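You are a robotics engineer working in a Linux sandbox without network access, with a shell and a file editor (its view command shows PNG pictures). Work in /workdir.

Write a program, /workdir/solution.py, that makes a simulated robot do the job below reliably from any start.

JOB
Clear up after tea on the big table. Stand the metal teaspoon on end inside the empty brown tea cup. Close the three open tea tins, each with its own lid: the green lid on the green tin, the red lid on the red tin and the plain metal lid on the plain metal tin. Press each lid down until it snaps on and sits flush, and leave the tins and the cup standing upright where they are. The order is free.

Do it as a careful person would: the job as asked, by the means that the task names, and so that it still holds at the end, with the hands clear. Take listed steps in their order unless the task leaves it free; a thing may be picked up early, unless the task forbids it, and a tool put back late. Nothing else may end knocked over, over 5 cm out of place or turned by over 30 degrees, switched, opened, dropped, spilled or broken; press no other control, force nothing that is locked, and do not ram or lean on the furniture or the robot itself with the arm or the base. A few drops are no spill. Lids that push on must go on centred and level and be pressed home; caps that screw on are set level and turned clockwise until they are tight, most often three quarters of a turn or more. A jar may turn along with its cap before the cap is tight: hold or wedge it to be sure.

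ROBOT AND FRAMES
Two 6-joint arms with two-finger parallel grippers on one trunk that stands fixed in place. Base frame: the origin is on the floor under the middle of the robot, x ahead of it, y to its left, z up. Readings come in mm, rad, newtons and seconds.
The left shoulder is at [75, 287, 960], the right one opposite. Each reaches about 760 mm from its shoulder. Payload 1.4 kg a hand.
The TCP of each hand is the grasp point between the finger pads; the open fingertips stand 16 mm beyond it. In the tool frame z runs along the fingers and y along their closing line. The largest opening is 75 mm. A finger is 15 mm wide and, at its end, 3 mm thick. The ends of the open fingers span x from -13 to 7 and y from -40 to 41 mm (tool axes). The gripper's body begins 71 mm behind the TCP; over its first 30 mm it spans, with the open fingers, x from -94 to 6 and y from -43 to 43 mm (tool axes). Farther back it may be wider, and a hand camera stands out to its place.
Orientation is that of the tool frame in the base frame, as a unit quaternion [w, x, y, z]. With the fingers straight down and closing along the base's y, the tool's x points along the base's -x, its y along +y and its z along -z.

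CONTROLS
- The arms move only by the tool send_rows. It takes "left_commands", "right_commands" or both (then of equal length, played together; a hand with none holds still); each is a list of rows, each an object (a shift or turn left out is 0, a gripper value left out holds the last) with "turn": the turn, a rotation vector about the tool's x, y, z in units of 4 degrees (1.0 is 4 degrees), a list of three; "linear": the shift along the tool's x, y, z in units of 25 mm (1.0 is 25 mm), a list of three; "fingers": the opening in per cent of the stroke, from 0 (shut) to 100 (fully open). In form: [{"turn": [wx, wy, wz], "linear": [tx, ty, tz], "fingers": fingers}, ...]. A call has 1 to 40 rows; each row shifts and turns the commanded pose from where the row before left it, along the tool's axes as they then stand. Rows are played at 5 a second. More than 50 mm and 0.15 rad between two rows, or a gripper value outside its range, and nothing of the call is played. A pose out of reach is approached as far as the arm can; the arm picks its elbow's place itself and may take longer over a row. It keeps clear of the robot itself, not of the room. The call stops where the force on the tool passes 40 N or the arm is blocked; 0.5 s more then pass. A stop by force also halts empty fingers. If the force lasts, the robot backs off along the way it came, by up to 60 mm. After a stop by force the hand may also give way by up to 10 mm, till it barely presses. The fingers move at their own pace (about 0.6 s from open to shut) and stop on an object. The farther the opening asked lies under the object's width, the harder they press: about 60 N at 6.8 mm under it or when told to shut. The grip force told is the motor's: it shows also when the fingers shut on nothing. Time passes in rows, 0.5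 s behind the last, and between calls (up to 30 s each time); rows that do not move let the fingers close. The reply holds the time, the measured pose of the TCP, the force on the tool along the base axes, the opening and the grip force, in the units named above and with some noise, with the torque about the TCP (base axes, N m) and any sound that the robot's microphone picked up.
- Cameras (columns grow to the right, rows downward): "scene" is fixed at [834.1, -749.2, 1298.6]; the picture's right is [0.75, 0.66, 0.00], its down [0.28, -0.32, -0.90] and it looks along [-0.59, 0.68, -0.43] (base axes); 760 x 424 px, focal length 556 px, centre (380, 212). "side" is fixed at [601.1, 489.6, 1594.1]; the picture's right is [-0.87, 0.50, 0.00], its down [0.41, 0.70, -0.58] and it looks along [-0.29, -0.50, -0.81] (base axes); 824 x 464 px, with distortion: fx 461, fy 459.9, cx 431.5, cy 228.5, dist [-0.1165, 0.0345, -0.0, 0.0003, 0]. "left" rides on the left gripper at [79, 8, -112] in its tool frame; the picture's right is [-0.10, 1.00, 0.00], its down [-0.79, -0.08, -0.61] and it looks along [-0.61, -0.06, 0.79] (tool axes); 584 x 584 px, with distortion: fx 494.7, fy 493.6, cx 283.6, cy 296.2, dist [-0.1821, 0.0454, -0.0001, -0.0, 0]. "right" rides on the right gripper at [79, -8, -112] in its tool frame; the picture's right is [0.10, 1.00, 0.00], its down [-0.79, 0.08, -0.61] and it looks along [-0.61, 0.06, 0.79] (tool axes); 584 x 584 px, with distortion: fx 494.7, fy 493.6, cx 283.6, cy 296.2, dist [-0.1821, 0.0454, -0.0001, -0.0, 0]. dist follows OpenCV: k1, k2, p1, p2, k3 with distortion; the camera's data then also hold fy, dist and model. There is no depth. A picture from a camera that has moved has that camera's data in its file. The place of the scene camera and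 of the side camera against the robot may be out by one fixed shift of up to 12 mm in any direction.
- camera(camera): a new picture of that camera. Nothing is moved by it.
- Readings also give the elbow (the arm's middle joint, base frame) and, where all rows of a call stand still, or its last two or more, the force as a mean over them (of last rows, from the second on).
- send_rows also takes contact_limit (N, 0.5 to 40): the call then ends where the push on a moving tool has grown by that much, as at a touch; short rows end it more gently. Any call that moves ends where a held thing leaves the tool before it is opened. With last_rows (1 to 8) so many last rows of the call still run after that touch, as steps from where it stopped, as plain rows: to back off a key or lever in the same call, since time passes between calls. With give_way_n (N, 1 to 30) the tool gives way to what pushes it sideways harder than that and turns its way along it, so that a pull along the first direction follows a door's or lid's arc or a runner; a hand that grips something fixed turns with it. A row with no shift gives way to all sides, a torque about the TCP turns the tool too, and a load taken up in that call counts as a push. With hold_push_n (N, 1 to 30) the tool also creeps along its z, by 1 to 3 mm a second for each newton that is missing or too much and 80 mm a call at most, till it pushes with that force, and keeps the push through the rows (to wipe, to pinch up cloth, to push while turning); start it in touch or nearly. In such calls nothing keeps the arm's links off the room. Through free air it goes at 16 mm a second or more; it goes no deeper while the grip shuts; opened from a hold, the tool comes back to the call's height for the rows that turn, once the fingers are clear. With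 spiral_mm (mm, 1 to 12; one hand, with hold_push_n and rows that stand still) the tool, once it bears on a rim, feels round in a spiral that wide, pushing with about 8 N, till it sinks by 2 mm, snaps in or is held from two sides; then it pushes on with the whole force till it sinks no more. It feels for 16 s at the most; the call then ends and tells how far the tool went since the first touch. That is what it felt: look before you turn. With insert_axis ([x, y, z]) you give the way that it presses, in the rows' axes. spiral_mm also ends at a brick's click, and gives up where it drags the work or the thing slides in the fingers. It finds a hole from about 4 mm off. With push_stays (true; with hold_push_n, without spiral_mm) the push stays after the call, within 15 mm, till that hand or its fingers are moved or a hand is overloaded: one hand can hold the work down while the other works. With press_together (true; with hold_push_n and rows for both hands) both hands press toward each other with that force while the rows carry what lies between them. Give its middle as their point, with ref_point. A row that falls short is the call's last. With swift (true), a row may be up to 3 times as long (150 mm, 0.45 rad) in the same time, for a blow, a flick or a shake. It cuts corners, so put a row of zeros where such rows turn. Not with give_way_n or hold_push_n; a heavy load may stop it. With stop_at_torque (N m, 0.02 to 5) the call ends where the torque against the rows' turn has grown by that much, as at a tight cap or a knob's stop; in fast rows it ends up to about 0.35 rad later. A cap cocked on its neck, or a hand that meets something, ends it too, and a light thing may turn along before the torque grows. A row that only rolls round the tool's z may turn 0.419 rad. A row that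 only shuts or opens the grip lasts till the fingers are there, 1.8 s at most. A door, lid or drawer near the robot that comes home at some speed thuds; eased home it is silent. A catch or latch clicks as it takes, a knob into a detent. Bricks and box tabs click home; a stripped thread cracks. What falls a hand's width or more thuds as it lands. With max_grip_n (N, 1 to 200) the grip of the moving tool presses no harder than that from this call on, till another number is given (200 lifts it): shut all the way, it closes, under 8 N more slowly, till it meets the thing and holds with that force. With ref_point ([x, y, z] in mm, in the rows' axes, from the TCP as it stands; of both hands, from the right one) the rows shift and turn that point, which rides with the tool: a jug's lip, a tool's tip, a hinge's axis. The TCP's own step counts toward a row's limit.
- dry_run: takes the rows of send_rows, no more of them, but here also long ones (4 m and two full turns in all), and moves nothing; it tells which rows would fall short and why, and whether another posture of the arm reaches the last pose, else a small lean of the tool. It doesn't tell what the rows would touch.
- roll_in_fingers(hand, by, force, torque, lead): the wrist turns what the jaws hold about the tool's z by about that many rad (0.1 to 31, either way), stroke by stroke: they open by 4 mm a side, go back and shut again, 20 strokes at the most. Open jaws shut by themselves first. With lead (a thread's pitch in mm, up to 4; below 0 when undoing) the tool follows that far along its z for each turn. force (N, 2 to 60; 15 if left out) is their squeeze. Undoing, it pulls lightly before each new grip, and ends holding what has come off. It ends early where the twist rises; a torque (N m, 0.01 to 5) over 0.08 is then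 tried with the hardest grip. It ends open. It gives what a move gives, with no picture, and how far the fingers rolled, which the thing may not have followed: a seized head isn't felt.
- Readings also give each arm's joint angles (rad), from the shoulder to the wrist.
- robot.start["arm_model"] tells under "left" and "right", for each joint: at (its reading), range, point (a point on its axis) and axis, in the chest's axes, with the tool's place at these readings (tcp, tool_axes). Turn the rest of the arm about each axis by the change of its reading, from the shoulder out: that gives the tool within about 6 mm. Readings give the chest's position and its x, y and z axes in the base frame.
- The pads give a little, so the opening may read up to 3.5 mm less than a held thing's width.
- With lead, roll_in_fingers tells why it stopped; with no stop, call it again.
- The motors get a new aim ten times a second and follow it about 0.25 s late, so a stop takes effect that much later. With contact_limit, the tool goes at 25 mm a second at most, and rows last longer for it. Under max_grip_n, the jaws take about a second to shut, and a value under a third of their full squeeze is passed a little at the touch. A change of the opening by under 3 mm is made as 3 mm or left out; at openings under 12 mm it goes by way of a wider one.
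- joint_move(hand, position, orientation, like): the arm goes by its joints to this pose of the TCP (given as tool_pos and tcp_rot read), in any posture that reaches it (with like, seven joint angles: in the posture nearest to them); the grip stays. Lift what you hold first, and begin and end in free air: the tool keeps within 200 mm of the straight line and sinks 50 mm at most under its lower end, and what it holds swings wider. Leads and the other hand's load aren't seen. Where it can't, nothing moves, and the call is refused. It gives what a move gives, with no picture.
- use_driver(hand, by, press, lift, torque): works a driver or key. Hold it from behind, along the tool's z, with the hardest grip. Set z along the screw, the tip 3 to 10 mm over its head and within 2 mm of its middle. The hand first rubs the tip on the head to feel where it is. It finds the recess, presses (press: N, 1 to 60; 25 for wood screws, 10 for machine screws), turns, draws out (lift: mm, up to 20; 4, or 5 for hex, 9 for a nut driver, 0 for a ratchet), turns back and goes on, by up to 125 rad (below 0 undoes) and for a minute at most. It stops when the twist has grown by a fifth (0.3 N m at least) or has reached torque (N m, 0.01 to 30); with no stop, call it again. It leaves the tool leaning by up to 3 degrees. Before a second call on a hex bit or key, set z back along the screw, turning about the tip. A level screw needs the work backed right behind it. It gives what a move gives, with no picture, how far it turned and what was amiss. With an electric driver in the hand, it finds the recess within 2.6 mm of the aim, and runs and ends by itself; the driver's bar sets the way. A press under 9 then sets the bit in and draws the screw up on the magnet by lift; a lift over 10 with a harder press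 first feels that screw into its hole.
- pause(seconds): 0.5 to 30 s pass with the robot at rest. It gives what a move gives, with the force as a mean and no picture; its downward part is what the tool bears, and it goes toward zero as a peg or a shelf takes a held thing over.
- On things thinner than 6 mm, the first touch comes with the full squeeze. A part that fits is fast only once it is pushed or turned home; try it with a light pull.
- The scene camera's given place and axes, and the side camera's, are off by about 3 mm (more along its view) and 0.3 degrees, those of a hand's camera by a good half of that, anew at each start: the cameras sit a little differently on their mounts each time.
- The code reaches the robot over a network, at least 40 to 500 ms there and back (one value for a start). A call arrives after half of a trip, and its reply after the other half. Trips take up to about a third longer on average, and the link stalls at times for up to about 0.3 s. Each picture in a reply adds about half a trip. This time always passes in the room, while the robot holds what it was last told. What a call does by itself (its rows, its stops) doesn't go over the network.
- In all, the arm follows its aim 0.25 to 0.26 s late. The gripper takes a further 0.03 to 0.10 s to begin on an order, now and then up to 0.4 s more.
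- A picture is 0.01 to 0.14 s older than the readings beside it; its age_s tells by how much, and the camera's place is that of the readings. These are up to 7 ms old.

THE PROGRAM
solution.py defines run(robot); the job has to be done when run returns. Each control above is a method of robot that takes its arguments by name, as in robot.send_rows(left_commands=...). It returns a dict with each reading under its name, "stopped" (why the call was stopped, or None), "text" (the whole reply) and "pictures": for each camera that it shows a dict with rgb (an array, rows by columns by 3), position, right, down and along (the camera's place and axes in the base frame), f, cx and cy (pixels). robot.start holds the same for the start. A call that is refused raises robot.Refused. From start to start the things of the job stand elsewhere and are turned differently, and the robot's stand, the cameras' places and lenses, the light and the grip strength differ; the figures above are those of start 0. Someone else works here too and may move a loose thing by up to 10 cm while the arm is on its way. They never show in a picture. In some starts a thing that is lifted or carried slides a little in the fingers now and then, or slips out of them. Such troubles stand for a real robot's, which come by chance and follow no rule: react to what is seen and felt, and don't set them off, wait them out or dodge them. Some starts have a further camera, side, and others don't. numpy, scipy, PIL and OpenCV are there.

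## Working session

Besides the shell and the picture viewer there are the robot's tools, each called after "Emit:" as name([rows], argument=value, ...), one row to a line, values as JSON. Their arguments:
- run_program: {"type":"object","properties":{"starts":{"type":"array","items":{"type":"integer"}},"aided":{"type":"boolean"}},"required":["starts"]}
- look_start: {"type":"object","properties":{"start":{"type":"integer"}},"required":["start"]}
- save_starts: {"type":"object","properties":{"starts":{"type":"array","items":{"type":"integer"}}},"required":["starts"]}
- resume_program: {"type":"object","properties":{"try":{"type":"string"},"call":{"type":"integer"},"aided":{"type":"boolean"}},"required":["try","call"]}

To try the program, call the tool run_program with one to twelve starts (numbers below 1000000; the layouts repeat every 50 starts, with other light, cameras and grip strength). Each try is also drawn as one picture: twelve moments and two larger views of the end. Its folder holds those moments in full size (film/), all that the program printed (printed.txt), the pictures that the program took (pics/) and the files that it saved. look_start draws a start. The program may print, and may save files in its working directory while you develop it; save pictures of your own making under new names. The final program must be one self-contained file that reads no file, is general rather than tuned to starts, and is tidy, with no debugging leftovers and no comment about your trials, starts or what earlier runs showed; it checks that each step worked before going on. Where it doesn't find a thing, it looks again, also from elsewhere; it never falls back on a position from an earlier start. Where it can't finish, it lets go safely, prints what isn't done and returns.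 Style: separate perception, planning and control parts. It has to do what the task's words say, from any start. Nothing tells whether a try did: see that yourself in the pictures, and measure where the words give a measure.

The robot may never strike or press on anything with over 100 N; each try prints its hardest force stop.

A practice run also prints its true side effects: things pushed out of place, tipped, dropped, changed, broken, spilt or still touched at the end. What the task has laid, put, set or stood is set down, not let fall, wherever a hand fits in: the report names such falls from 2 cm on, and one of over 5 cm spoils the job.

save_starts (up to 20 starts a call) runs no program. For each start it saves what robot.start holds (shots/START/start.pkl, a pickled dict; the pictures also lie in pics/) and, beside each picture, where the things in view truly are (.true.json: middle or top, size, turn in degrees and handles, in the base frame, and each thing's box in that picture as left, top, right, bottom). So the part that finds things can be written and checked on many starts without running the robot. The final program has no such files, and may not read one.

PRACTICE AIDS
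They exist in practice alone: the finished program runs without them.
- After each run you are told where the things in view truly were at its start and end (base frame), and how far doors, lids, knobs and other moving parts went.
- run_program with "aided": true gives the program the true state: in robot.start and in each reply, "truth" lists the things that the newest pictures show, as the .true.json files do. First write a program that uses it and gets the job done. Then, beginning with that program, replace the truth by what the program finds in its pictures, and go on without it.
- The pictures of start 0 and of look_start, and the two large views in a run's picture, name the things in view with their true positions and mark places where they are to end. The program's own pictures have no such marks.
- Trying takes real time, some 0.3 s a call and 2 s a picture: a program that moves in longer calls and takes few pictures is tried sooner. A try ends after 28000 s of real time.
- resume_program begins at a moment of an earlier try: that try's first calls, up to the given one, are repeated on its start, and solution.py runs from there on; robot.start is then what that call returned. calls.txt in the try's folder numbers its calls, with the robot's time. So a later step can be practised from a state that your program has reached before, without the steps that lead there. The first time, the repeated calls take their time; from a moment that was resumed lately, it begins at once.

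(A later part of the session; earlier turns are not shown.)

```bash
cd /workdir && cat dev/build.sh && wc -l dev/src/* && cat dev/src/50_job.py
```

```text
#!/bin/bash
cd /workdir
if [ "$1" = final ]; then cat dev/src/*.py | grep -v '#D$' > solution.py; else cat dev/src/*.py dev/rec.py > solution.py; fi
python -c "import ast;ast.parse(open('/workdir/solution.py').read())" && wc -l solution.py
  111 dev/src/00_head.py
  128 dev/src/10_arm.py
   89 dev/src/20_view.py
  171 dev/src/22_fit.py
  161 dev/src/24_find.py
  140 dev/src/26_scene.py
  213 dev/src/30_plan.py
  116 dev/src/40_control.py
  446 dev/src/50_job.py
 1575 total
# ============================================================ the job

COLOURS = ("green", "red", "metal")
ATTEMPTS = 5


class Hand:
    """One arm with its planner, and what it carries."""

    def __init__(self, arm, scene):
        self.arm, self.scene = arm, scene
        self.planner = Planner(arm.model, scene)
        self.outward = np.sign(arm.model.kinematics.foot[1])
        self.shape = self.held = None

    def load(self):
        return self.held.apply(self.shape.hull()) if self.held else NO_LOAD

    def lift(self):
        self.arm.move(self.arm.pose.shifted(25 * UP), step=8.0)

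    def travel(self, goal):
        """Go up, over the things, and down to the goal."""
        ends = self.arm.pose, goal
        up, over = (self.planner.hover(pose, self.load()) for pose in ends)
        way = [pose for pose, end in zip((up, over), ends) if length(pose.pos - end.pos) > 3]
        self.arm.move(*way, goal)

    def come_down(self, goal):
        self.arm.settle(goal.shifted((self.arm.pose.pos - goal.pos)[2] * UP), within=1.5, tries=3)
        self.arm.move(goal, step=5.0)
        self.arm.settle(goal, within=1.5, tries=2)

    def park(self):
        rest = Pose(self.arm.model.kinematics.foot + [200, 150 * self.outward, 40], hand_axes(0.0, 5 * DEG))
        if length(self.arm.pose.pos - rest.pos) > 40:
            self.travel(rest)

    def look(self):
        """A picture, with what a held lid hides left out."""
        view = self.arm.look()
        if isinstance(self.shape, Round):
            held = find_in_hand(view, self.shape, self.held)
            if held is None:
                raise Setback("the lid is not seen between the fingers")
            note('  held', held.pos, np.degrees(turn_of(turn_between(self.held.axes[:,2], held.axes[:,2]))))  #D
            self.held = held
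            view.cover(view.hand.apply(self.load()))
        return view

    def look_at(self, point, yaw):
        """A picture of a point from above, in a list that is empty if the arm cannot get there."""
        pose = self.planner.viewpoint(point, yaw)
        if pose is None:
            return []
        self.travel(pose)
        return [self.look()]

    def sweep(self, turn):
        """Pictures of this arm's half of the table."""
        points = ((370, 290, 14), (510, 290, 100), (510, 90, 100), (370, 90, 14))
        return [view for x, y, height in points
                for view in self.look_at(np.array([x, y * self.outward, TABLE + height]), -turn * self.outward)]

    def spot(self, name):
        """Look where a thing was and, if it is gone, round about."""
        place = self.scene.place_of(name)
        bearing = self.arm.model.bearing(place)
        for ahead, aside, turn in ((0, 0, 0), (-70, 0, 0), (60, 0, 0), (0, 80, -0.5), (0, -80, 0.5)):
            if name in self.scene.take_in(self.look_at(place + rot_z(bearing) @ [ahead, aside, 0], bearing + turn)):
                note('spot', name, self.scene.place_of(name), ahead, aside)  #D
                return
        self.scene.forget(name)
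        raise Setback(f"the {name} is not where it was")

    def let_go(self, opening, retreat):
        self.arm.set_fingers(opening)
        self.shape = self.held = None
        self.arm.move(self.arm.pose.shifted(retreat), step=8.0)

    def press(self, seat):
        """Push down ever harder with the hand at that pose, till a snap is heard or the robot stops it."""
        snaps = self.arm.snaps
        with suppress(Setback):
            for force in range(4, 46, 3):
                self.arm.bear(seat, force)
                note('  press', force, self.arm.pose.pos - seat.pos)  #D
                if self.arm.snaps > snaps:
                    break
        for _ in range(2):
            self.arm.bear(seat, 1.0)


class Work:
    """Something done with one thing in one hand. After a setback, the thing is put back where it lay."""

    def __init__(self, hand, name):
        self.hand, self.arm, self.scene, self.name = hand, hand.arm, hand.scene, name

    def __enter__(self):
        return self

    def __exit__(self, kind, setback, trace):
        for _ in range(3 if kind is Setback else 0):
            with suppress(Setback):
                self.give_up()
                return

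    def give_up(self):
        self.arm.send([Arm.REST] * 3)
        if self.hand.held and not self.still_held():
            note('LOST', self.name)  #D
            self.hand.shape = self.hand.held = None
            self.scene.forget(self.name)
        if not self.hand.held:
            self.arm.set_fingers(min(self.arm.opening + 25, OPEN))
        self.hand.lift()
        self.arm.anchor()
        if self.hand.held:
            self.put_back()


class LidWork(Work):
    """Takes one lid to its tin and presses it home."""

    TILT = 6 * DEG
    SHORT = 8.0

    def __init__(self, hand, lid, tin, plan):
        super().__init__(hand, lid)
        self.tin, self.plan, self.yaw, self.pitch = tin, plan, plan.yaw, plan.pitch
        self.shape = self.scene.shapes[lid]

    def still_held(self):
        return self.arm.opening > self.shape.radius

    def take(self):
        """Slide the open fingers round the lid from behind, which centres it, and shut them."""
        self.arm.set_fingers(OPEN)
        self.hand.travel(lid_way(self.scene.places[self.name], self.yaw, self.pitch)[0])
        fix = self.scene.confirm(self.hand.look(), self.name)
        if fix is None:
            raise Setback(f"the {self.name} is not where it was")
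        note('lid', fix.pos, fix.score)  #D
        _, behind, grasp = lid_way(fix.pos, self.yaw, self.pitch)
        self.arm.move(behind, step=12.0)
        self.arm.settle(behind)
        for _ in range(3):
            self.arm.move(grasp, step=3.0)
            self.arm.settle(grasp, within=2.0, tries=3)
            view = self.hand.look()
            held = find_in_hand(view, self.shape, lid_in_hand(self.pitch))
            if held is None:
                raise Setback(f"the {self.name} did not come between the fingers")
            grasp = lid_way(view.hand.apply(held.pos), self.yaw, self.pitch)[2]
            note('  round', view.hand.apply(held.pos) - fix.pos, grasp.pos - view.hand.pos)  #D
            if length(grasp.pos - view.hand.pos) < 4.0:
                break
        self.arm.set_fingers(0.0)
        if self.arm.opening < 2 * self.shape.radius - 7:
            raise Setback(f"the fingers missed the {self.name}")
        self.hand.shape, self.hand.held = self.shape, held
        self.hand.lift()

    def put_back(self):
        self.yaw = self.plan.yaw
        with suppress(Setback):
            self.hand.look()
        goal = self.hand_with(self.scene.places[self.name] - self.shape.height * UP)
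        self.hand.travel(goal.shifted(25 * UP))
        self.hand.come_down(goal)
        self.hand.let_go(OPEN, 15 * UP - 30 * heading(self.yaw))

    def hand_with(self, mouth, tilt=0.0):
        """The hand's pose with the middle of the lid's mouth there and its near edge lowered by tilt."""
        axes = hand_axes(self.yaw, self.pitch)
        axis = np.cos(tilt) * UP - np.sin(tilt) * heading(self.yaw)
        axes = turn_between(axes @ self.hand.held.axes[:, 2], axis) @ axes
        return Pose(mouth - axes @ self.hand.held.apply(-self.shape.height * UP), axes)

    def mouth(self):
        return self.arm.pose.then(self.hand.held).apply(-self.shape.height * UP)

    def face_tin(self):
        """Carry the lid to just short of the tin; the middle of the tin's top, or None if it is not there."""
        merit, self.yaw = self.hand.planner.approach(self.tin, self.pitch, self.hand.load())
        if merit < POOR:
            raise Setback(f"the {self.tin} cannot be reached with the lid")
        self.hand.travel(self.hand_with(self.scene.places[self.tin] - 35 * heading(self.yaw) + 27 * UP))
        fix = self.scene.confirm(self.hand.look(), self.tin)
        note('tin', merit, fix and (fix.pos, round(fix.score,2), round(fix.seen,2)))  #D
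        return fix and fix.pos

    def hook(self, top):
        """Hook the lid's near edge behind the neck and slide it on till it drops over; whether it did."""
        frame = rot_z(self.yaw)
        start = self.hand_with(top + frame @ [-self.SHORT, 0, 11], self.TILT)
        self.arm.move(start, step=8.0)
        self.arm.settle(start, within=2.5, tries=2)
        fix = fit(self.hand.look(), self.scene.shapes[self.tin], standing(top), (3.0, 3.0, 1.0), 0.3 * DEG)
        note('  tin again', fix.pos - top, fix.score, fix.seen)  #D
        if fix.score < 0.45:
            return False
        self.arm.move(self.hand_with(fix.pos + frame @ [-self.SHORT, 0, 0], self.TILT), step=3.0)
        for _ in range(20):
            ahead, aside, over = (self.mouth() - fix.pos) @ frame
            sag = (self.arm.pose.pos - self.arm.model.pose(self.arm.aim).pos)[2]
            note('  hook', np.array([ahead, aside, over, sag]))  #D
            if over < -9:
                return True
            if ahead > 5:
                break
            forward = 1.5 if over < 1 or sag > 12 else -0.5 * (ahead + self.SHORT)
            self.arm.nudge(frame @ [forward, -0.5 * aside, -1.5 if sag < 14 else 0.0])
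        return False

    def put_on(self):
        """Set the lid on the tin, press it down and let go."""
        for _ in range(ATTEMPTS):
            top = self.face_tin()
            if top is None:
                self.hand.spot(self.tin)
            elif self.hook(top):
                self.hand.press(self.hand_with(self.mouth()))
                self.hand.let_go(OPEN, 15 * UP - 40 * heading(self.yaw))
                return
            else:
                self.hand.lift()
        raise Setback(f"the {self.name} did not go onto the {self.tin}")


class PressWork(Work):
    """Presses a lid that lies on its tin home, with the fingertips from above."""

    FINGERTIP = np.array([7.0, 0.0, 16.0])

    def press(self, plan):
        self.arm.set_fingers(OPEN)
        self.hand.travel(lid_way(self.scene.places[self.name], plan.yaw, plan.pitch)[0])
        fix = self.scene.confirm(self.hand.look(), self.name)
        if fix is None:
            raise Setback(f"the {self.name} is not where it was")
        self.arm.set_fingers(36.0)
        axes = hand_axes(plan.yaw, plan.pitch)
        seat = Pose(fix.pos - axes @ self.FINGERTIP, axes)
        self.arm.move(seat.shifted(15 * UP), step=8.0)
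        self.hand.come_down(seat)
        self.hand.press(seat)
        self.hand.lift()
        self.hand.let_go(OPEN, -35 * heading(plan.yaw))


class SpoonWork(Work):
    """Takes the spoon by its handle and stands it in the cup, or lays it down more handily."""

    def __init__(self, hand, grip):
        super().__init__(hand, "spoon")
        self.grip = grip

    def still_held(self):
        return self.arm.opening > 1.0

    def take(self):
        self.arm.set_fingers(self.grip.opening)
        self.hand.travel(self.grip.hand_for(self.scene.spoon).shifted(30 * UP))
        fix = find_spoon_close_by(self.hand.look(), self.scene.spoon)
        if fix is None:
            raise Setback("the spoon is not where it was")
        self.scene.spoon = Pose(np.append(fix.pos[:2], TABLE), rot_z(yaw_of(fix.axes[:, 0])))
        self.hand.come_down(self.grip.hand_for(self.scene.spoon))
        self.arm.set_fingers(0.0)
        if not self.still_held():
            raise Setback("the fingers missed the spoon")
        self.hand.shape, self.hand.held = SPOON, self.grip.held()
        self.hand.lift()
        note('spoon grip', self.arm.opening)  #D
        self.hand.look()  #D

    def put_back(self):
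        self.lay(self.scene.spoon)

    def lay(self, spoon):
        goal = self.grip.hand_for(spoon)
        self.hand.travel(goal.shifted(25 * UP))
        self.hand.come_down(goal)
        self.scene.spoon = spoon
        self.hand.let_go(self.grip.opening, 30 * UP)

    def face_cup(self):
        """Bring the spoon upright over the cup; the pose that it is to have in it."""
        for _ in range(ATTEMPTS):
            self.hand.spot("cup")
            before = self.arm.look_from_afar()
            merit, yaw, lean = self.hand.planner.into_cup(self.grip)
            note('into cup', merit, yaw / DEG, lean / DEG)  #D
            if merit < POOR:
                raise Setback("the cup cannot be reached with the spoon")
            spoon = spoon_in_cup(self.scene.places["cup"], yaw, lean)
            entry = self.grip.hand_for(spoon).shifted(CUP_ENTRY * UP)
            self.hand.travel(entry)
            self.arm.settle(entry, within=2.0)
            self.hand.look()  #D
            if not cup_has_gone(before, self.arm.look_from_afar(), self.scene.places["cup"]):
                break
        return spoon

    def stand(self):
        goal = self.grip.hand_for(self.face_cup())
        self.arm.move(goal.shifted(12 * UP), step=8.0)
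        self.hand.come_down(goal)
        self.hand.look()  #D
        note('in cup', self.arm.pose.pos - goal.pos, self.arm.opening)  #D
        if not self.still_held() or length(self.arm.pose.pos - goal.pos) > 15:
            raise Setback("the spoon did not go into the cup")
        self.scene.forget("spoon")
        self.hand.let_go(self.grip.opening + 18, -45 * goal.axes[:, 2] + 15 * UP)
        if not self.stands_in_cup(self.hand.look()):
            self.hand.spot("cup")
            if not self.stands_in_cup(self.hand.look()):
                raise Setback("the spoon is not seen in the cup")

    def stands_in_cup(self, view):
        cup = find_close_by(view, "cup", CUP, self.scene.places["cup"])
        leans = product(np.arange(0, 360, 10) * DEG, (22 * DEG, 32 * DEG))
        return cup is not None and handle_shows(view, [spoon_in_cup(cup.pos, yaw, lean) for yaw, lean in leans])


class Job:
    def __init__(self, robot):
        arms = [Arm(robot, side) for side in ("left", "right")]
        self.scene = Scene([arm.model for arm in arms])
        self.hands = {arm.side: Hand(arm, self.scene) for arm in arms}
        self.planners = [hand.planner for hand in self.hands.values()]
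        self.left_to_do = [f"{colour} tin" for colour in COLOURS] + ["spoon"]
        self.snapped = set()

    def use(self, side):
        """The hand of that side, with the other one out of its way."""
        for hand in self.hands.values():
            if hand.arm.side != side:
                hand.park()
        return self.hands[side]

    def survey(self, turn):
        views = []
        for side in self.hands:
            hand = self.use(side)
            hand.arm.set_fingers(OPEN)
            own = hand.sweep(turn)
            centre_camera(hand.arm.model, own)
            views += own
        self.scene.take_in(views)
        note('survey', {k: v[:2].round() for k, v in self.scene.places.items()}, self.scene.place_of('spoon'))  #D

    def search(self, *names):
        """Survey the table, from ever other sides, till the named things are found."""
        for turn in (0.0, 0.5, -0.4, None):
            missing = [name for name in names if self.scene.place_of(name) is None]
            if missing and turn is None:
                raise Setback("not found: " + ", ".join(missing))
            if missing:
                self.survey(turn)

    def fresh_plan(self, name, make_plan):
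        """The plan for a thing, made after the hand that is to carry it out has seen it from above."""
        plan = make_plan()
        for _ in range(3):
            if plan.merit < POOR:
                break
            side = plan.side
            self.use(side).spot(name)
            plan = make_plan()
            if plan.side == side and plan.merit >= POOR:
                note('plan', name, plan.side, plan.merit, (plan.yaw/DEG, plan.pitch/DEG) if name!='spoon' else (plan.grip, plan.lay_at and (plan.lay_at.pos, yaw_of(plan.lay_at.axes[:,0])/DEG)))  #D
                return plan
        raise Setback(f"no way to get at the {name}")

    def plan_lid(self, lid, tin):
        return max(planner.plan_lid(lid, tin) for planner in self.planners)

    def close(self, tin):
        lid = tin.replace("tin", "lid")
        if lid in self.scene.shapes:
            self.search(lid, tin)
            plan = self.fresh_plan(lid, lambda: self.plan_lid(lid, tin))
            hand = self.use(plan.side)
            snaps = hand.arm.snaps
            with LidWork(hand, lid, tin, plan) as work:
                work.take()
                work.put_on()
            self.scene.put_together(lid, tin)
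        else:
            self.search(tin)
            plan = self.fresh_plan(tin, lambda: max(planner.plan_press(tin) for planner in self.planners))
            hand = self.use(plan.side)
            snaps = hand.arm.snaps
            with PressWork(hand, tin) as work:
                work.press(plan)
        if hand.arm.snaps > snaps:
            self.snapped.add(tin)
        fix = self.scene.confirm(hand.look(), tin)
        note('closed', tin in self.snapped, fix and (fix.pos, fix.score))  #D
        if fix is None:
            hand.spot(tin)
        if tin not in self.snapped:
            raise Setback(f"the {lid} has not snapped on")
        self.left_to_do.remove(tin)

    def stand_spoon(self, _):
        self.search("spoon", "cup")
        plan = self.fresh_plan("spoon", lambda: plan_spoon(self.planners, self.scene))
        with SpoonWork(self.use(plan.side), plan.grip) as work:
            work.take()
            if plan.lay_at:
                work.lay(plan.lay_at)
            else:
                work.stand()
                self.left_to_do.remove("spoon")

    def ease(self, name):
        """How easy a part of the job is as things stand. The spoon comes last, when the lids are out of its way."""
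        lid = name.replace("tin", "lid")
        return self.plan_lid(lid, name).merit if {lid, name} <= set(self.scene.places) else -np.inf

    def do(self):
        for hand in self.hands.values():
            hand.arm.anchor()
        with suppress(Setback):
            self.search("spoon", *self.scene.shapes)
        for _ in range(ATTEMPTS + 1):
            this_round = list(self.left_to_do)
            while this_round and not any(hand.held for hand in self.hands.values()):
                name = max(this_round, key=self.ease)
                this_round.remove(name)
                try:
                    (self.stand_spoon if name == "spoon" else self.close)(name)
                except Setback as setback:
                    print(f"{name}: {setback}")
        for hand in self.hands.values():
            with suppress(Setback):
                hand.park()
        print("not done: " + ", ".join(self.left_to_do) if self.left_to_do else "all done")


def run(robot):
    Job(robot).do()
```

```bash
cd /workdir && cat dev/src/30_plan.py dev/src/40_control.py
```

```text
# ============================================================ planning

CLEAR_HEIGHT = TABLE + 165.0
NO_LOAD = np.zeros((0, 3))
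GRIP_DEPTH = 5.0
HANDLE_OPENING, BOWL_OPENING = 28.0, 50.0
CUP_DEPTH = 69.0
CUP_ENTRY = CUP_DEPTH + 15.0
GOOD, FAIR, POOR = 16.0, 8.0, -12.0
CAMERA_HULL = np.array(list(product((-24, 24), (-24, 24), (2, -28))), float)
WRIST_HULL = np.array(list(product((-80, 0), (-36, 36), (-100, -200))), float)


def wire(hulls):
    """Points on all the lines between the corners of each of some convex bodies."""
    lines = [np.linspace(a, b, 2 + int(length(b - a) / 20)) for hull in hulls for a, b in combinations(hull, 2)]
    return np.unique(np.vstack(lines).round(), axis=0)


class LidPlan(NamedTuple):
    merit: float
    side: str
    yaw: float
    pitch: float


class SpoonGrip(NamedTuple):
    """A grip on the spoon at along; the hand faces the bowl (1) or the handle's end (-1) and leans by pitch."""
    facing: int
    pitch: float
    along: float

    @property
    def opening(self):
        return HANDLE_OPENING if self.along < SPOON.NECK else BOWL_OPENING

    @property
    def awkwardness(self):
        """The middle of the handle is the surest place to hold."""
        return np.interp(self.along, (-56, -42, -10, 8, SPOON.BOWL), (3, 0, 0, 2, 6))

    @property
    def suits_cup(self):
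        return self.facing > 0 and SPOON.TIP - self.along > CUP_DEPTH + 25

    def held(self):
        """The spoon's pose in the tool frame, if the fingertips were on the table as they shut."""
        reach_down = 16 * np.cos(self.pitch) + 7 * abs(np.sin(self.pitch))
        pos = np.array([self.along - self.facing * 11 * np.sin(self.pitch), 0.0, reach_down + 0.5])
        return Pose(pos, hand_axes(0.0 if self.facing > 0 else np.pi, self.pitch)).inverse()

    def load(self):
        return self.held().apply(SPOON.hull())

    def hand_for(self, spoon):
        return Pose(spoon.pos, spoon.axes).then(self.held().inverse())


class SpoonPlan(NamedTuple):
    """With lay_at, the spoon is only laid down there, to be taken anew."""
    merit: float
    side: str
    grip: SpoonGrip
    lay_at: Pose


def gap_to(posts, points):
    """The least distance from points to upright cylinders; below zero inside."""
    out = length(points[:, None, :2] - posts[:, :2]) - posts[:, 2]
    over = points[:, None, 2] - posts[:, 3]
    return np.min(np.where((out > 0) & (over > 0), np.hypot(out, over), np.maximum(out, over)), initial=np.inf)


def lid_way(top, yaw, pitch):
    """Hand poses at a lid with its top there: to look at it, just behind it, and round it."""
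    grasp = Pose(top - GRIP_DEPTH * UP, hand_axes(yaw, pitch))
    behind = grasp.shifted(-35 * heading(yaw))
    return behind.shifted(48 * UP), behind, grasp


def lid_in_hand(pitch):
    return lid_way(np.zeros(3), 0.0, pitch)[2].inverse().then(standing(np.zeros(3)))


def spoon_in_cup(rim, yaw, lean):
    """The spoon with its bowl on the cup's bottom and its handle leaning away from yaw, just off the rim."""
    axes = rot_z(yaw) @ rot_y(np.pi / 2 - lean)
    tip = rim - CUP_DEPTH * UP + max(CUP_DEPTH * np.tan(lean) - 19, 0.0) * heading(yaw)
    return Pose(tip - axes @ [SPOON.TIP, 0, SPOON.BOWL_HEIGHT], axes)


class Planner:
    """Chooses poses that one arm reaches and in which its hand keeps clear of the things on the table."""

    def __init__(self, model, scene):
        self.model, self.scene = model, scene
        camera = model.mount.apply(CAMERA_HULL)
        stalk = np.vstack([camera[camera[:, 2] < model.mount.pos[2]], [[0, -20, -110], [0, 20, -110]]])
        self.hands = {opening: wire([WRIST_HULL, camera, stalk] + gripper_hulls(opening))
                      for opening in (OPEN, HANDLE_OPENING, BOWL_OPENING)}

    def hover(self, pose, load=NO_LOAD):
        """A pose above the given one, drawn in if need be, with hand and load over everything on the table."""
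        lowest = pose.apply(np.vstack([self.hands[OPEN], load]))[:, 2].min()
        above = pose.shifted(max(CLEAR_HEIGHT - lowest, 0.0) * UP)
        inward = -heading(self.model.bearing(pose.pos))
        choices = (above.shifted(back * inward) for back in range(0, 150, 20))
        return next((choice for choice in choices if self.model.room(choice) > 0.03), above)

    def viewpoint(self, point, yaw, height=345.0):
        """A reachable pose with the camera that high over the table and the point in its clear field, or None."""
        for pitch in np.arange(10, 45, 8) * DEG:
            axes = hand_axes(yaw, pitch)
            sight = axes @ rot_y(-20 * DEG) @ UP
            eye = point + sight * (TABLE + height - point[2]) / sight[2]
            pose = Pose(eye - axes @ self.model.mount.pos, axes)
            if self.model.room(pose) > 0.1:
                return pose
        return None

    def merit(self, way, target, opening=OPEN, load=NO_LOAD):
        """How good it is to come down from above and go through the poses of way; -inf if out of reach.

        It counts the gap to other things and to the table, the joints' room, and how far the hand
        juts out behind the target, where things stand that are not known.
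        """
        room = min(self.model.room(pose) for pose in way)
        if room < 0.03:
            return -np.inf
        above = self.hover(way[0], load)
        if self.model.room(above) < 0.03:
            return -np.inf
        way = [Pose(pos, above.axes) for pos in np.linspace(above.pos, way[0].pos, 4)[1:-1]] + list(way)
        hand = self.hands[opening]
        points = np.vstack([pose.apply(np.vstack([hand, load])) for pose in way])
        bulk = np.vstack([pose.apply(hand[hand[:, 2] < -35]) for pose in way])
        gap = min(gap_to(self.scene.posts(target), points), gap_to(self.scene.posts(), bulk), bulk[:, 2].min() - TABLE)
        low = points[points[:, 2] < TABLE + 200]
        jut = np.max(low[:, 0], initial=0.0) - max(self.scene.place_of(target)[0] + 45, self.scene.back())
        return min(gap, 10 + 0.5 * (gap - 10), 18) + 30 * min(room, 0.2) - 0.3 * max(jut, 0.0) - 6

    def approach(self, name, pitch, load=NO_LOAD):
        """The best (merit, yaw) for taking the lid of that name, or for setting the load on that tin."""
        top = self.scene.places[name] + (LID_RISE * UP if len(load) else 0.0)
        bearing = self.model.bearing(top)
        far = 0.02 * (length(top - self.model.kinematics.foot) - 450)
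        options = []
        for turn in np.arange(-100, 101, 10) * DEG:
            way = lid_way(top, bearing + turn, pitch)
            merit = self.merit(way[::2] if len(load) else way, name, load=load)
            options.append((merit - 7 * abs(turn) - far, bearing + turn))
        return max(options)

    def plan_lid(self, lid, tin):
        plans = []
        for pitch in np.array([30, 35, 25, 40, 20]) * DEG:
            taking, yaw = self.approach(lid, pitch)
            setting, _ = self.approach(tin, pitch, lid_in_hand(pitch).apply(self.scene.shapes[lid].hull()))
            merit = 0.75 * min(taking, setting) + 0.25 * max(taking, setting) - 0.25 * abs(pitch / DEG - 30)
            plans.append(LidPlan(merit, self.model.side, yaw, pitch))
            if merit > GOOD:
                break
        return max(plans)

    def plan_press(self, tin):
        merit, yaw = self.approach(tin, 30 * DEG)
        return LidPlan(merit, self.model.side, yaw, 30 * DEG)

    def at_spoon(self, grip, spoon):
        """The merit of taking the spoon, or laying it down, in that pose with that grip."""
        return self.merit([grip.hand_for(spoon)], "spoon", grip.opening, grip.load()) - grip.awkwardness

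    def into_cup(self, grip):
        """The best (merit, yaw, lean) for standing the spoon in the cup from that grip."""
        rim, options = self.scene.places["cup"], []
        if self.viewpoint(rim, self.model.bearing(rim)) is None:
            return -np.inf, 0.0, 0.0
        for yaw, lean in product(np.arange(0, 360, 15) * DEG, np.array([12, 20, 26]) * DEG):
            hand = grip.hand_for(spoon_in_cup(rim, yaw, lean))
            merit = self.merit([hand.shifted(CUP_ENTRY * UP), hand], "cup", grip.opening, grip.load())
            options.append((merit - 0.15 * abs(lean / DEG - 20) - 2 * abs(self.model.joints(hand)[5]), yaw, lean))
        return max(options)


def plan_spoon(planners, scene):
    """How to take the spoon so that it can be stood in the cup, or else to lay it down more handily."""
    grips = [(planner, SpoonGrip(*choice)) for planner in planners
             for choice in product((1, -1), np.arange(-16, 33, 8) * DEG, (-28.0, -42.0, -56.0, -10.0, 8.0, SPOON.BOWL))]
    for_cup = [(planner.into_cup(grip)[0], planner, grip) for planner, grip in grips if grip.suits_cup]
    for_cup = sorted((entry for entry in for_cup if entry[0] > 0), key=lambda entry: -entry[0])

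    def direct(spoon):
        best = SpoonPlan(-np.inf, "", None, None)
        for merit, planner, grip in for_cup:
            if merit > best.merit:
                best = max(best, SpoonPlan(min(merit, planner.at_spoon(grip, spoon)), planner.model.side, grip, None),
                           key=lambda plan: plan.merit)
        return best

    best = direct(scene.spoon)
    takes = sorted(((planner.at_spoon(grip, scene.spoon), planner, grip) for planner, grip in grips),
                   key=lambda entry: -entry[0])[:8]
    for spoon in scene.spoon_spots():
        if best.merit > FAIR:
            break
        later = direct(spoon).merit
        for merit, planner, grip in takes:
            if min(merit, later) - 3 > best.merit:
                merit = min(merit, later, planner.at_spoon(grip, spoon)) - 3
                best = max(best, SpoonPlan(merit, planner.model.side, grip, spoon), key=lambda plan: plan.merit)
    return best


# ============================================================ control

class Setback(Exception):
    """A step did not work out; the job may try it again."""


class Arm:
    """Brings one hand to true poses, although its joints are soft and stick."""

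    LAG = np.array([3.0, 9.0, 9.0, 5.0, 5.0, 5.0]) * 1e-3
    CLOSE_ENOUGH = np.array([1.0, 1.5, 1.5, 3.0, 3.0, 4.0]) * 1e-3
    STIFFNESS = np.array([80.0, 80.0, 80.0, 60.0, 10.0, 10.0]) * 1e3
    REST = {"linear": [0.0, 0.0, 0.0]}

    def __init__(self, robot, side):
        self.robot, self.side = robot, side
        self.model = ArmModel(robot.start, side)
        self.snaps = 0
        self.read(robot.start)
        self.aim = self.joints

    @property
    def pose(self):
        return self.model.pose(self.joints)

    def read(self, reply):
        self.reply = reply
        self.joints = self.model.kinematics.inverse(read_pose(reply, self.side))
        self.opening = reply[f"{self.side}_grip_width"]
        self.snaps += "snap" in str(reply.get("heard", ""))

    def anchor(self):
        """In free air, command the pose that the hand has, so that the commanded pose is known exactly."""
        position, orientation, like = (self.reply[f"{self.side}_{key}"] for key in ("tool_pos", "tcp_rot", "joint angles"))
        self.aim = self.joints
        try:
            self.read(self.robot.joint_move(hand=self.side, position=position, orientation=orientation, like=like))
        except self.robot.Refused as refusal:
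            print(f"{self.side} arm: {refusal}")

    def send(self, rows):
        try:
            self.read(self.robot.send_rows(**{f"{self.side}_commands": rows}))
        except self.robot.Refused as refusal:
            raise Setback(str(refusal)) from refusal
        if self.reply["stopped"] or "out of reach" in self.reply["text"]:
            self.aim = self.joints
            raise Setback(self.reply["stopped"] or "a pose was out of reach")

    def steps(self, start, end, turn_rate):
        """The way between two sets of joint angles, as rows of allowed size with the angles they lead to."""
        step = self.model.kinematics.pose(start).inverse().then(self.model.kinematics.pose(end))
        turn = turn_of(step.axes)
        if length(step.pos) < 48 and length(turn) < turn_rate:
            return [({"linear": (step.pos / 25).tolist(), "turn": (turn / (4 * DEG)).tolist()}, end)]
        middle = (start + end) / 2
        return self.steps(start, middle, turn_rate) + self.steps(middle, end, turn_rate)

    def follow(self, aims, turn_rate=0.145):
        """Lead the commanded pose through these joint angles, kept within the joints' limits."""
        aims = [self.model.kinematics.allowed(aim) for aim in aims]
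        steps = [step for start, end in zip([self.aim] + aims, aims) for step in self.steps(start, end, turn_rate)]
        for first in range(0, len(steps), 39):
            rows, reached = zip(*steps[first:first + 39])
            self.send([*rows, self.REST])
            self.aim = reached[-1]

    def move(self, *goals, step=30.0):
        """Take the TCP along straight lines, easing in and out, each joint led by its friction's lag."""
        start, joints, aims = self.pose, self.joints, []
        lead = np.clip(self.aim - joints, -self.LAG, self.LAG)
        for goal in goals:
            first, last = joints, self.model.joints(goal)
            count = int(max(length(goal.pos - start.pos) / step, np.abs(last - first).max() / 0.09)) + 2
            for part in (1 - np.cos(np.linspace(0, np.pi, count + 1)[1:])) / 2:
                axes = self.model.pose(first + part * (last - first)).axes
                before, joints = joints, self.model.joints(Pose(start.pos + part * (goal.pos - start.pos), axes))
                lead = np.where(np.abs(joints - before) > 3e-4, np.sign(joints - before) * self.LAG, lead)
                aims.append(joints + lead)
            start = goal
        self.follow(aims)

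    def settle(self, goal, within=1.0, tries=5):
        """Work off what friction leaves of a move, till the TCP is that near to the goal."""
        target = self.model.joints(goal)
        for _ in range(tries):
            if length((goal.pos - self.pose.pos) * [1, 1, 0.6]) < within:
                break
            miss, pull = target - self.joints, self.aim - self.joints
            way = np.sign(miss)
            lead = way * np.clip(way * pull, 0.7 * self.LAG, 3 * self.LAG)
            self.follow([np.where(np.abs(miss) > self.CLOSE_ENOUGH, target + lead, self.aim)])
        note('  settle', self.pose.pos - goal.pos, np.degrees(turn_of(self.pose.axes @ goal.axes.T)), _)  #D

    def nudge(self, shift):
        """Shift the commanded pose, whatever the hand is touching."""
        self.follow([self.model.joints(self.model.pose(self.aim).shifted(shift))])

    def bear(self, pose, force):
        """Hold a pose at the hand's present height and push down, by stretching each joint's spring."""
        joints = self.model.joints(pose.shifted((self.pose.pos - pose.pos)[2] * UP))
        stretch = self.model.kinematics.levers(joints) @ (-force * UP) / self.STIFFNESS
        self.follow([joints + stretch], turn_rate=0.03)

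    def set_fingers(self, opening):
        self.send([{"fingers": 100 * opening / OPEN}, self.REST])

    def look(self):
        view = View(self.robot.camera(camera=self.side)["pictures"][self.side], self.model, self.opening)
        self.joints = view.joints
        return view

    def look_from_afar(self):
        return Picture(self.robot.camera(camera="scene")["pictures"]["scene"])
```

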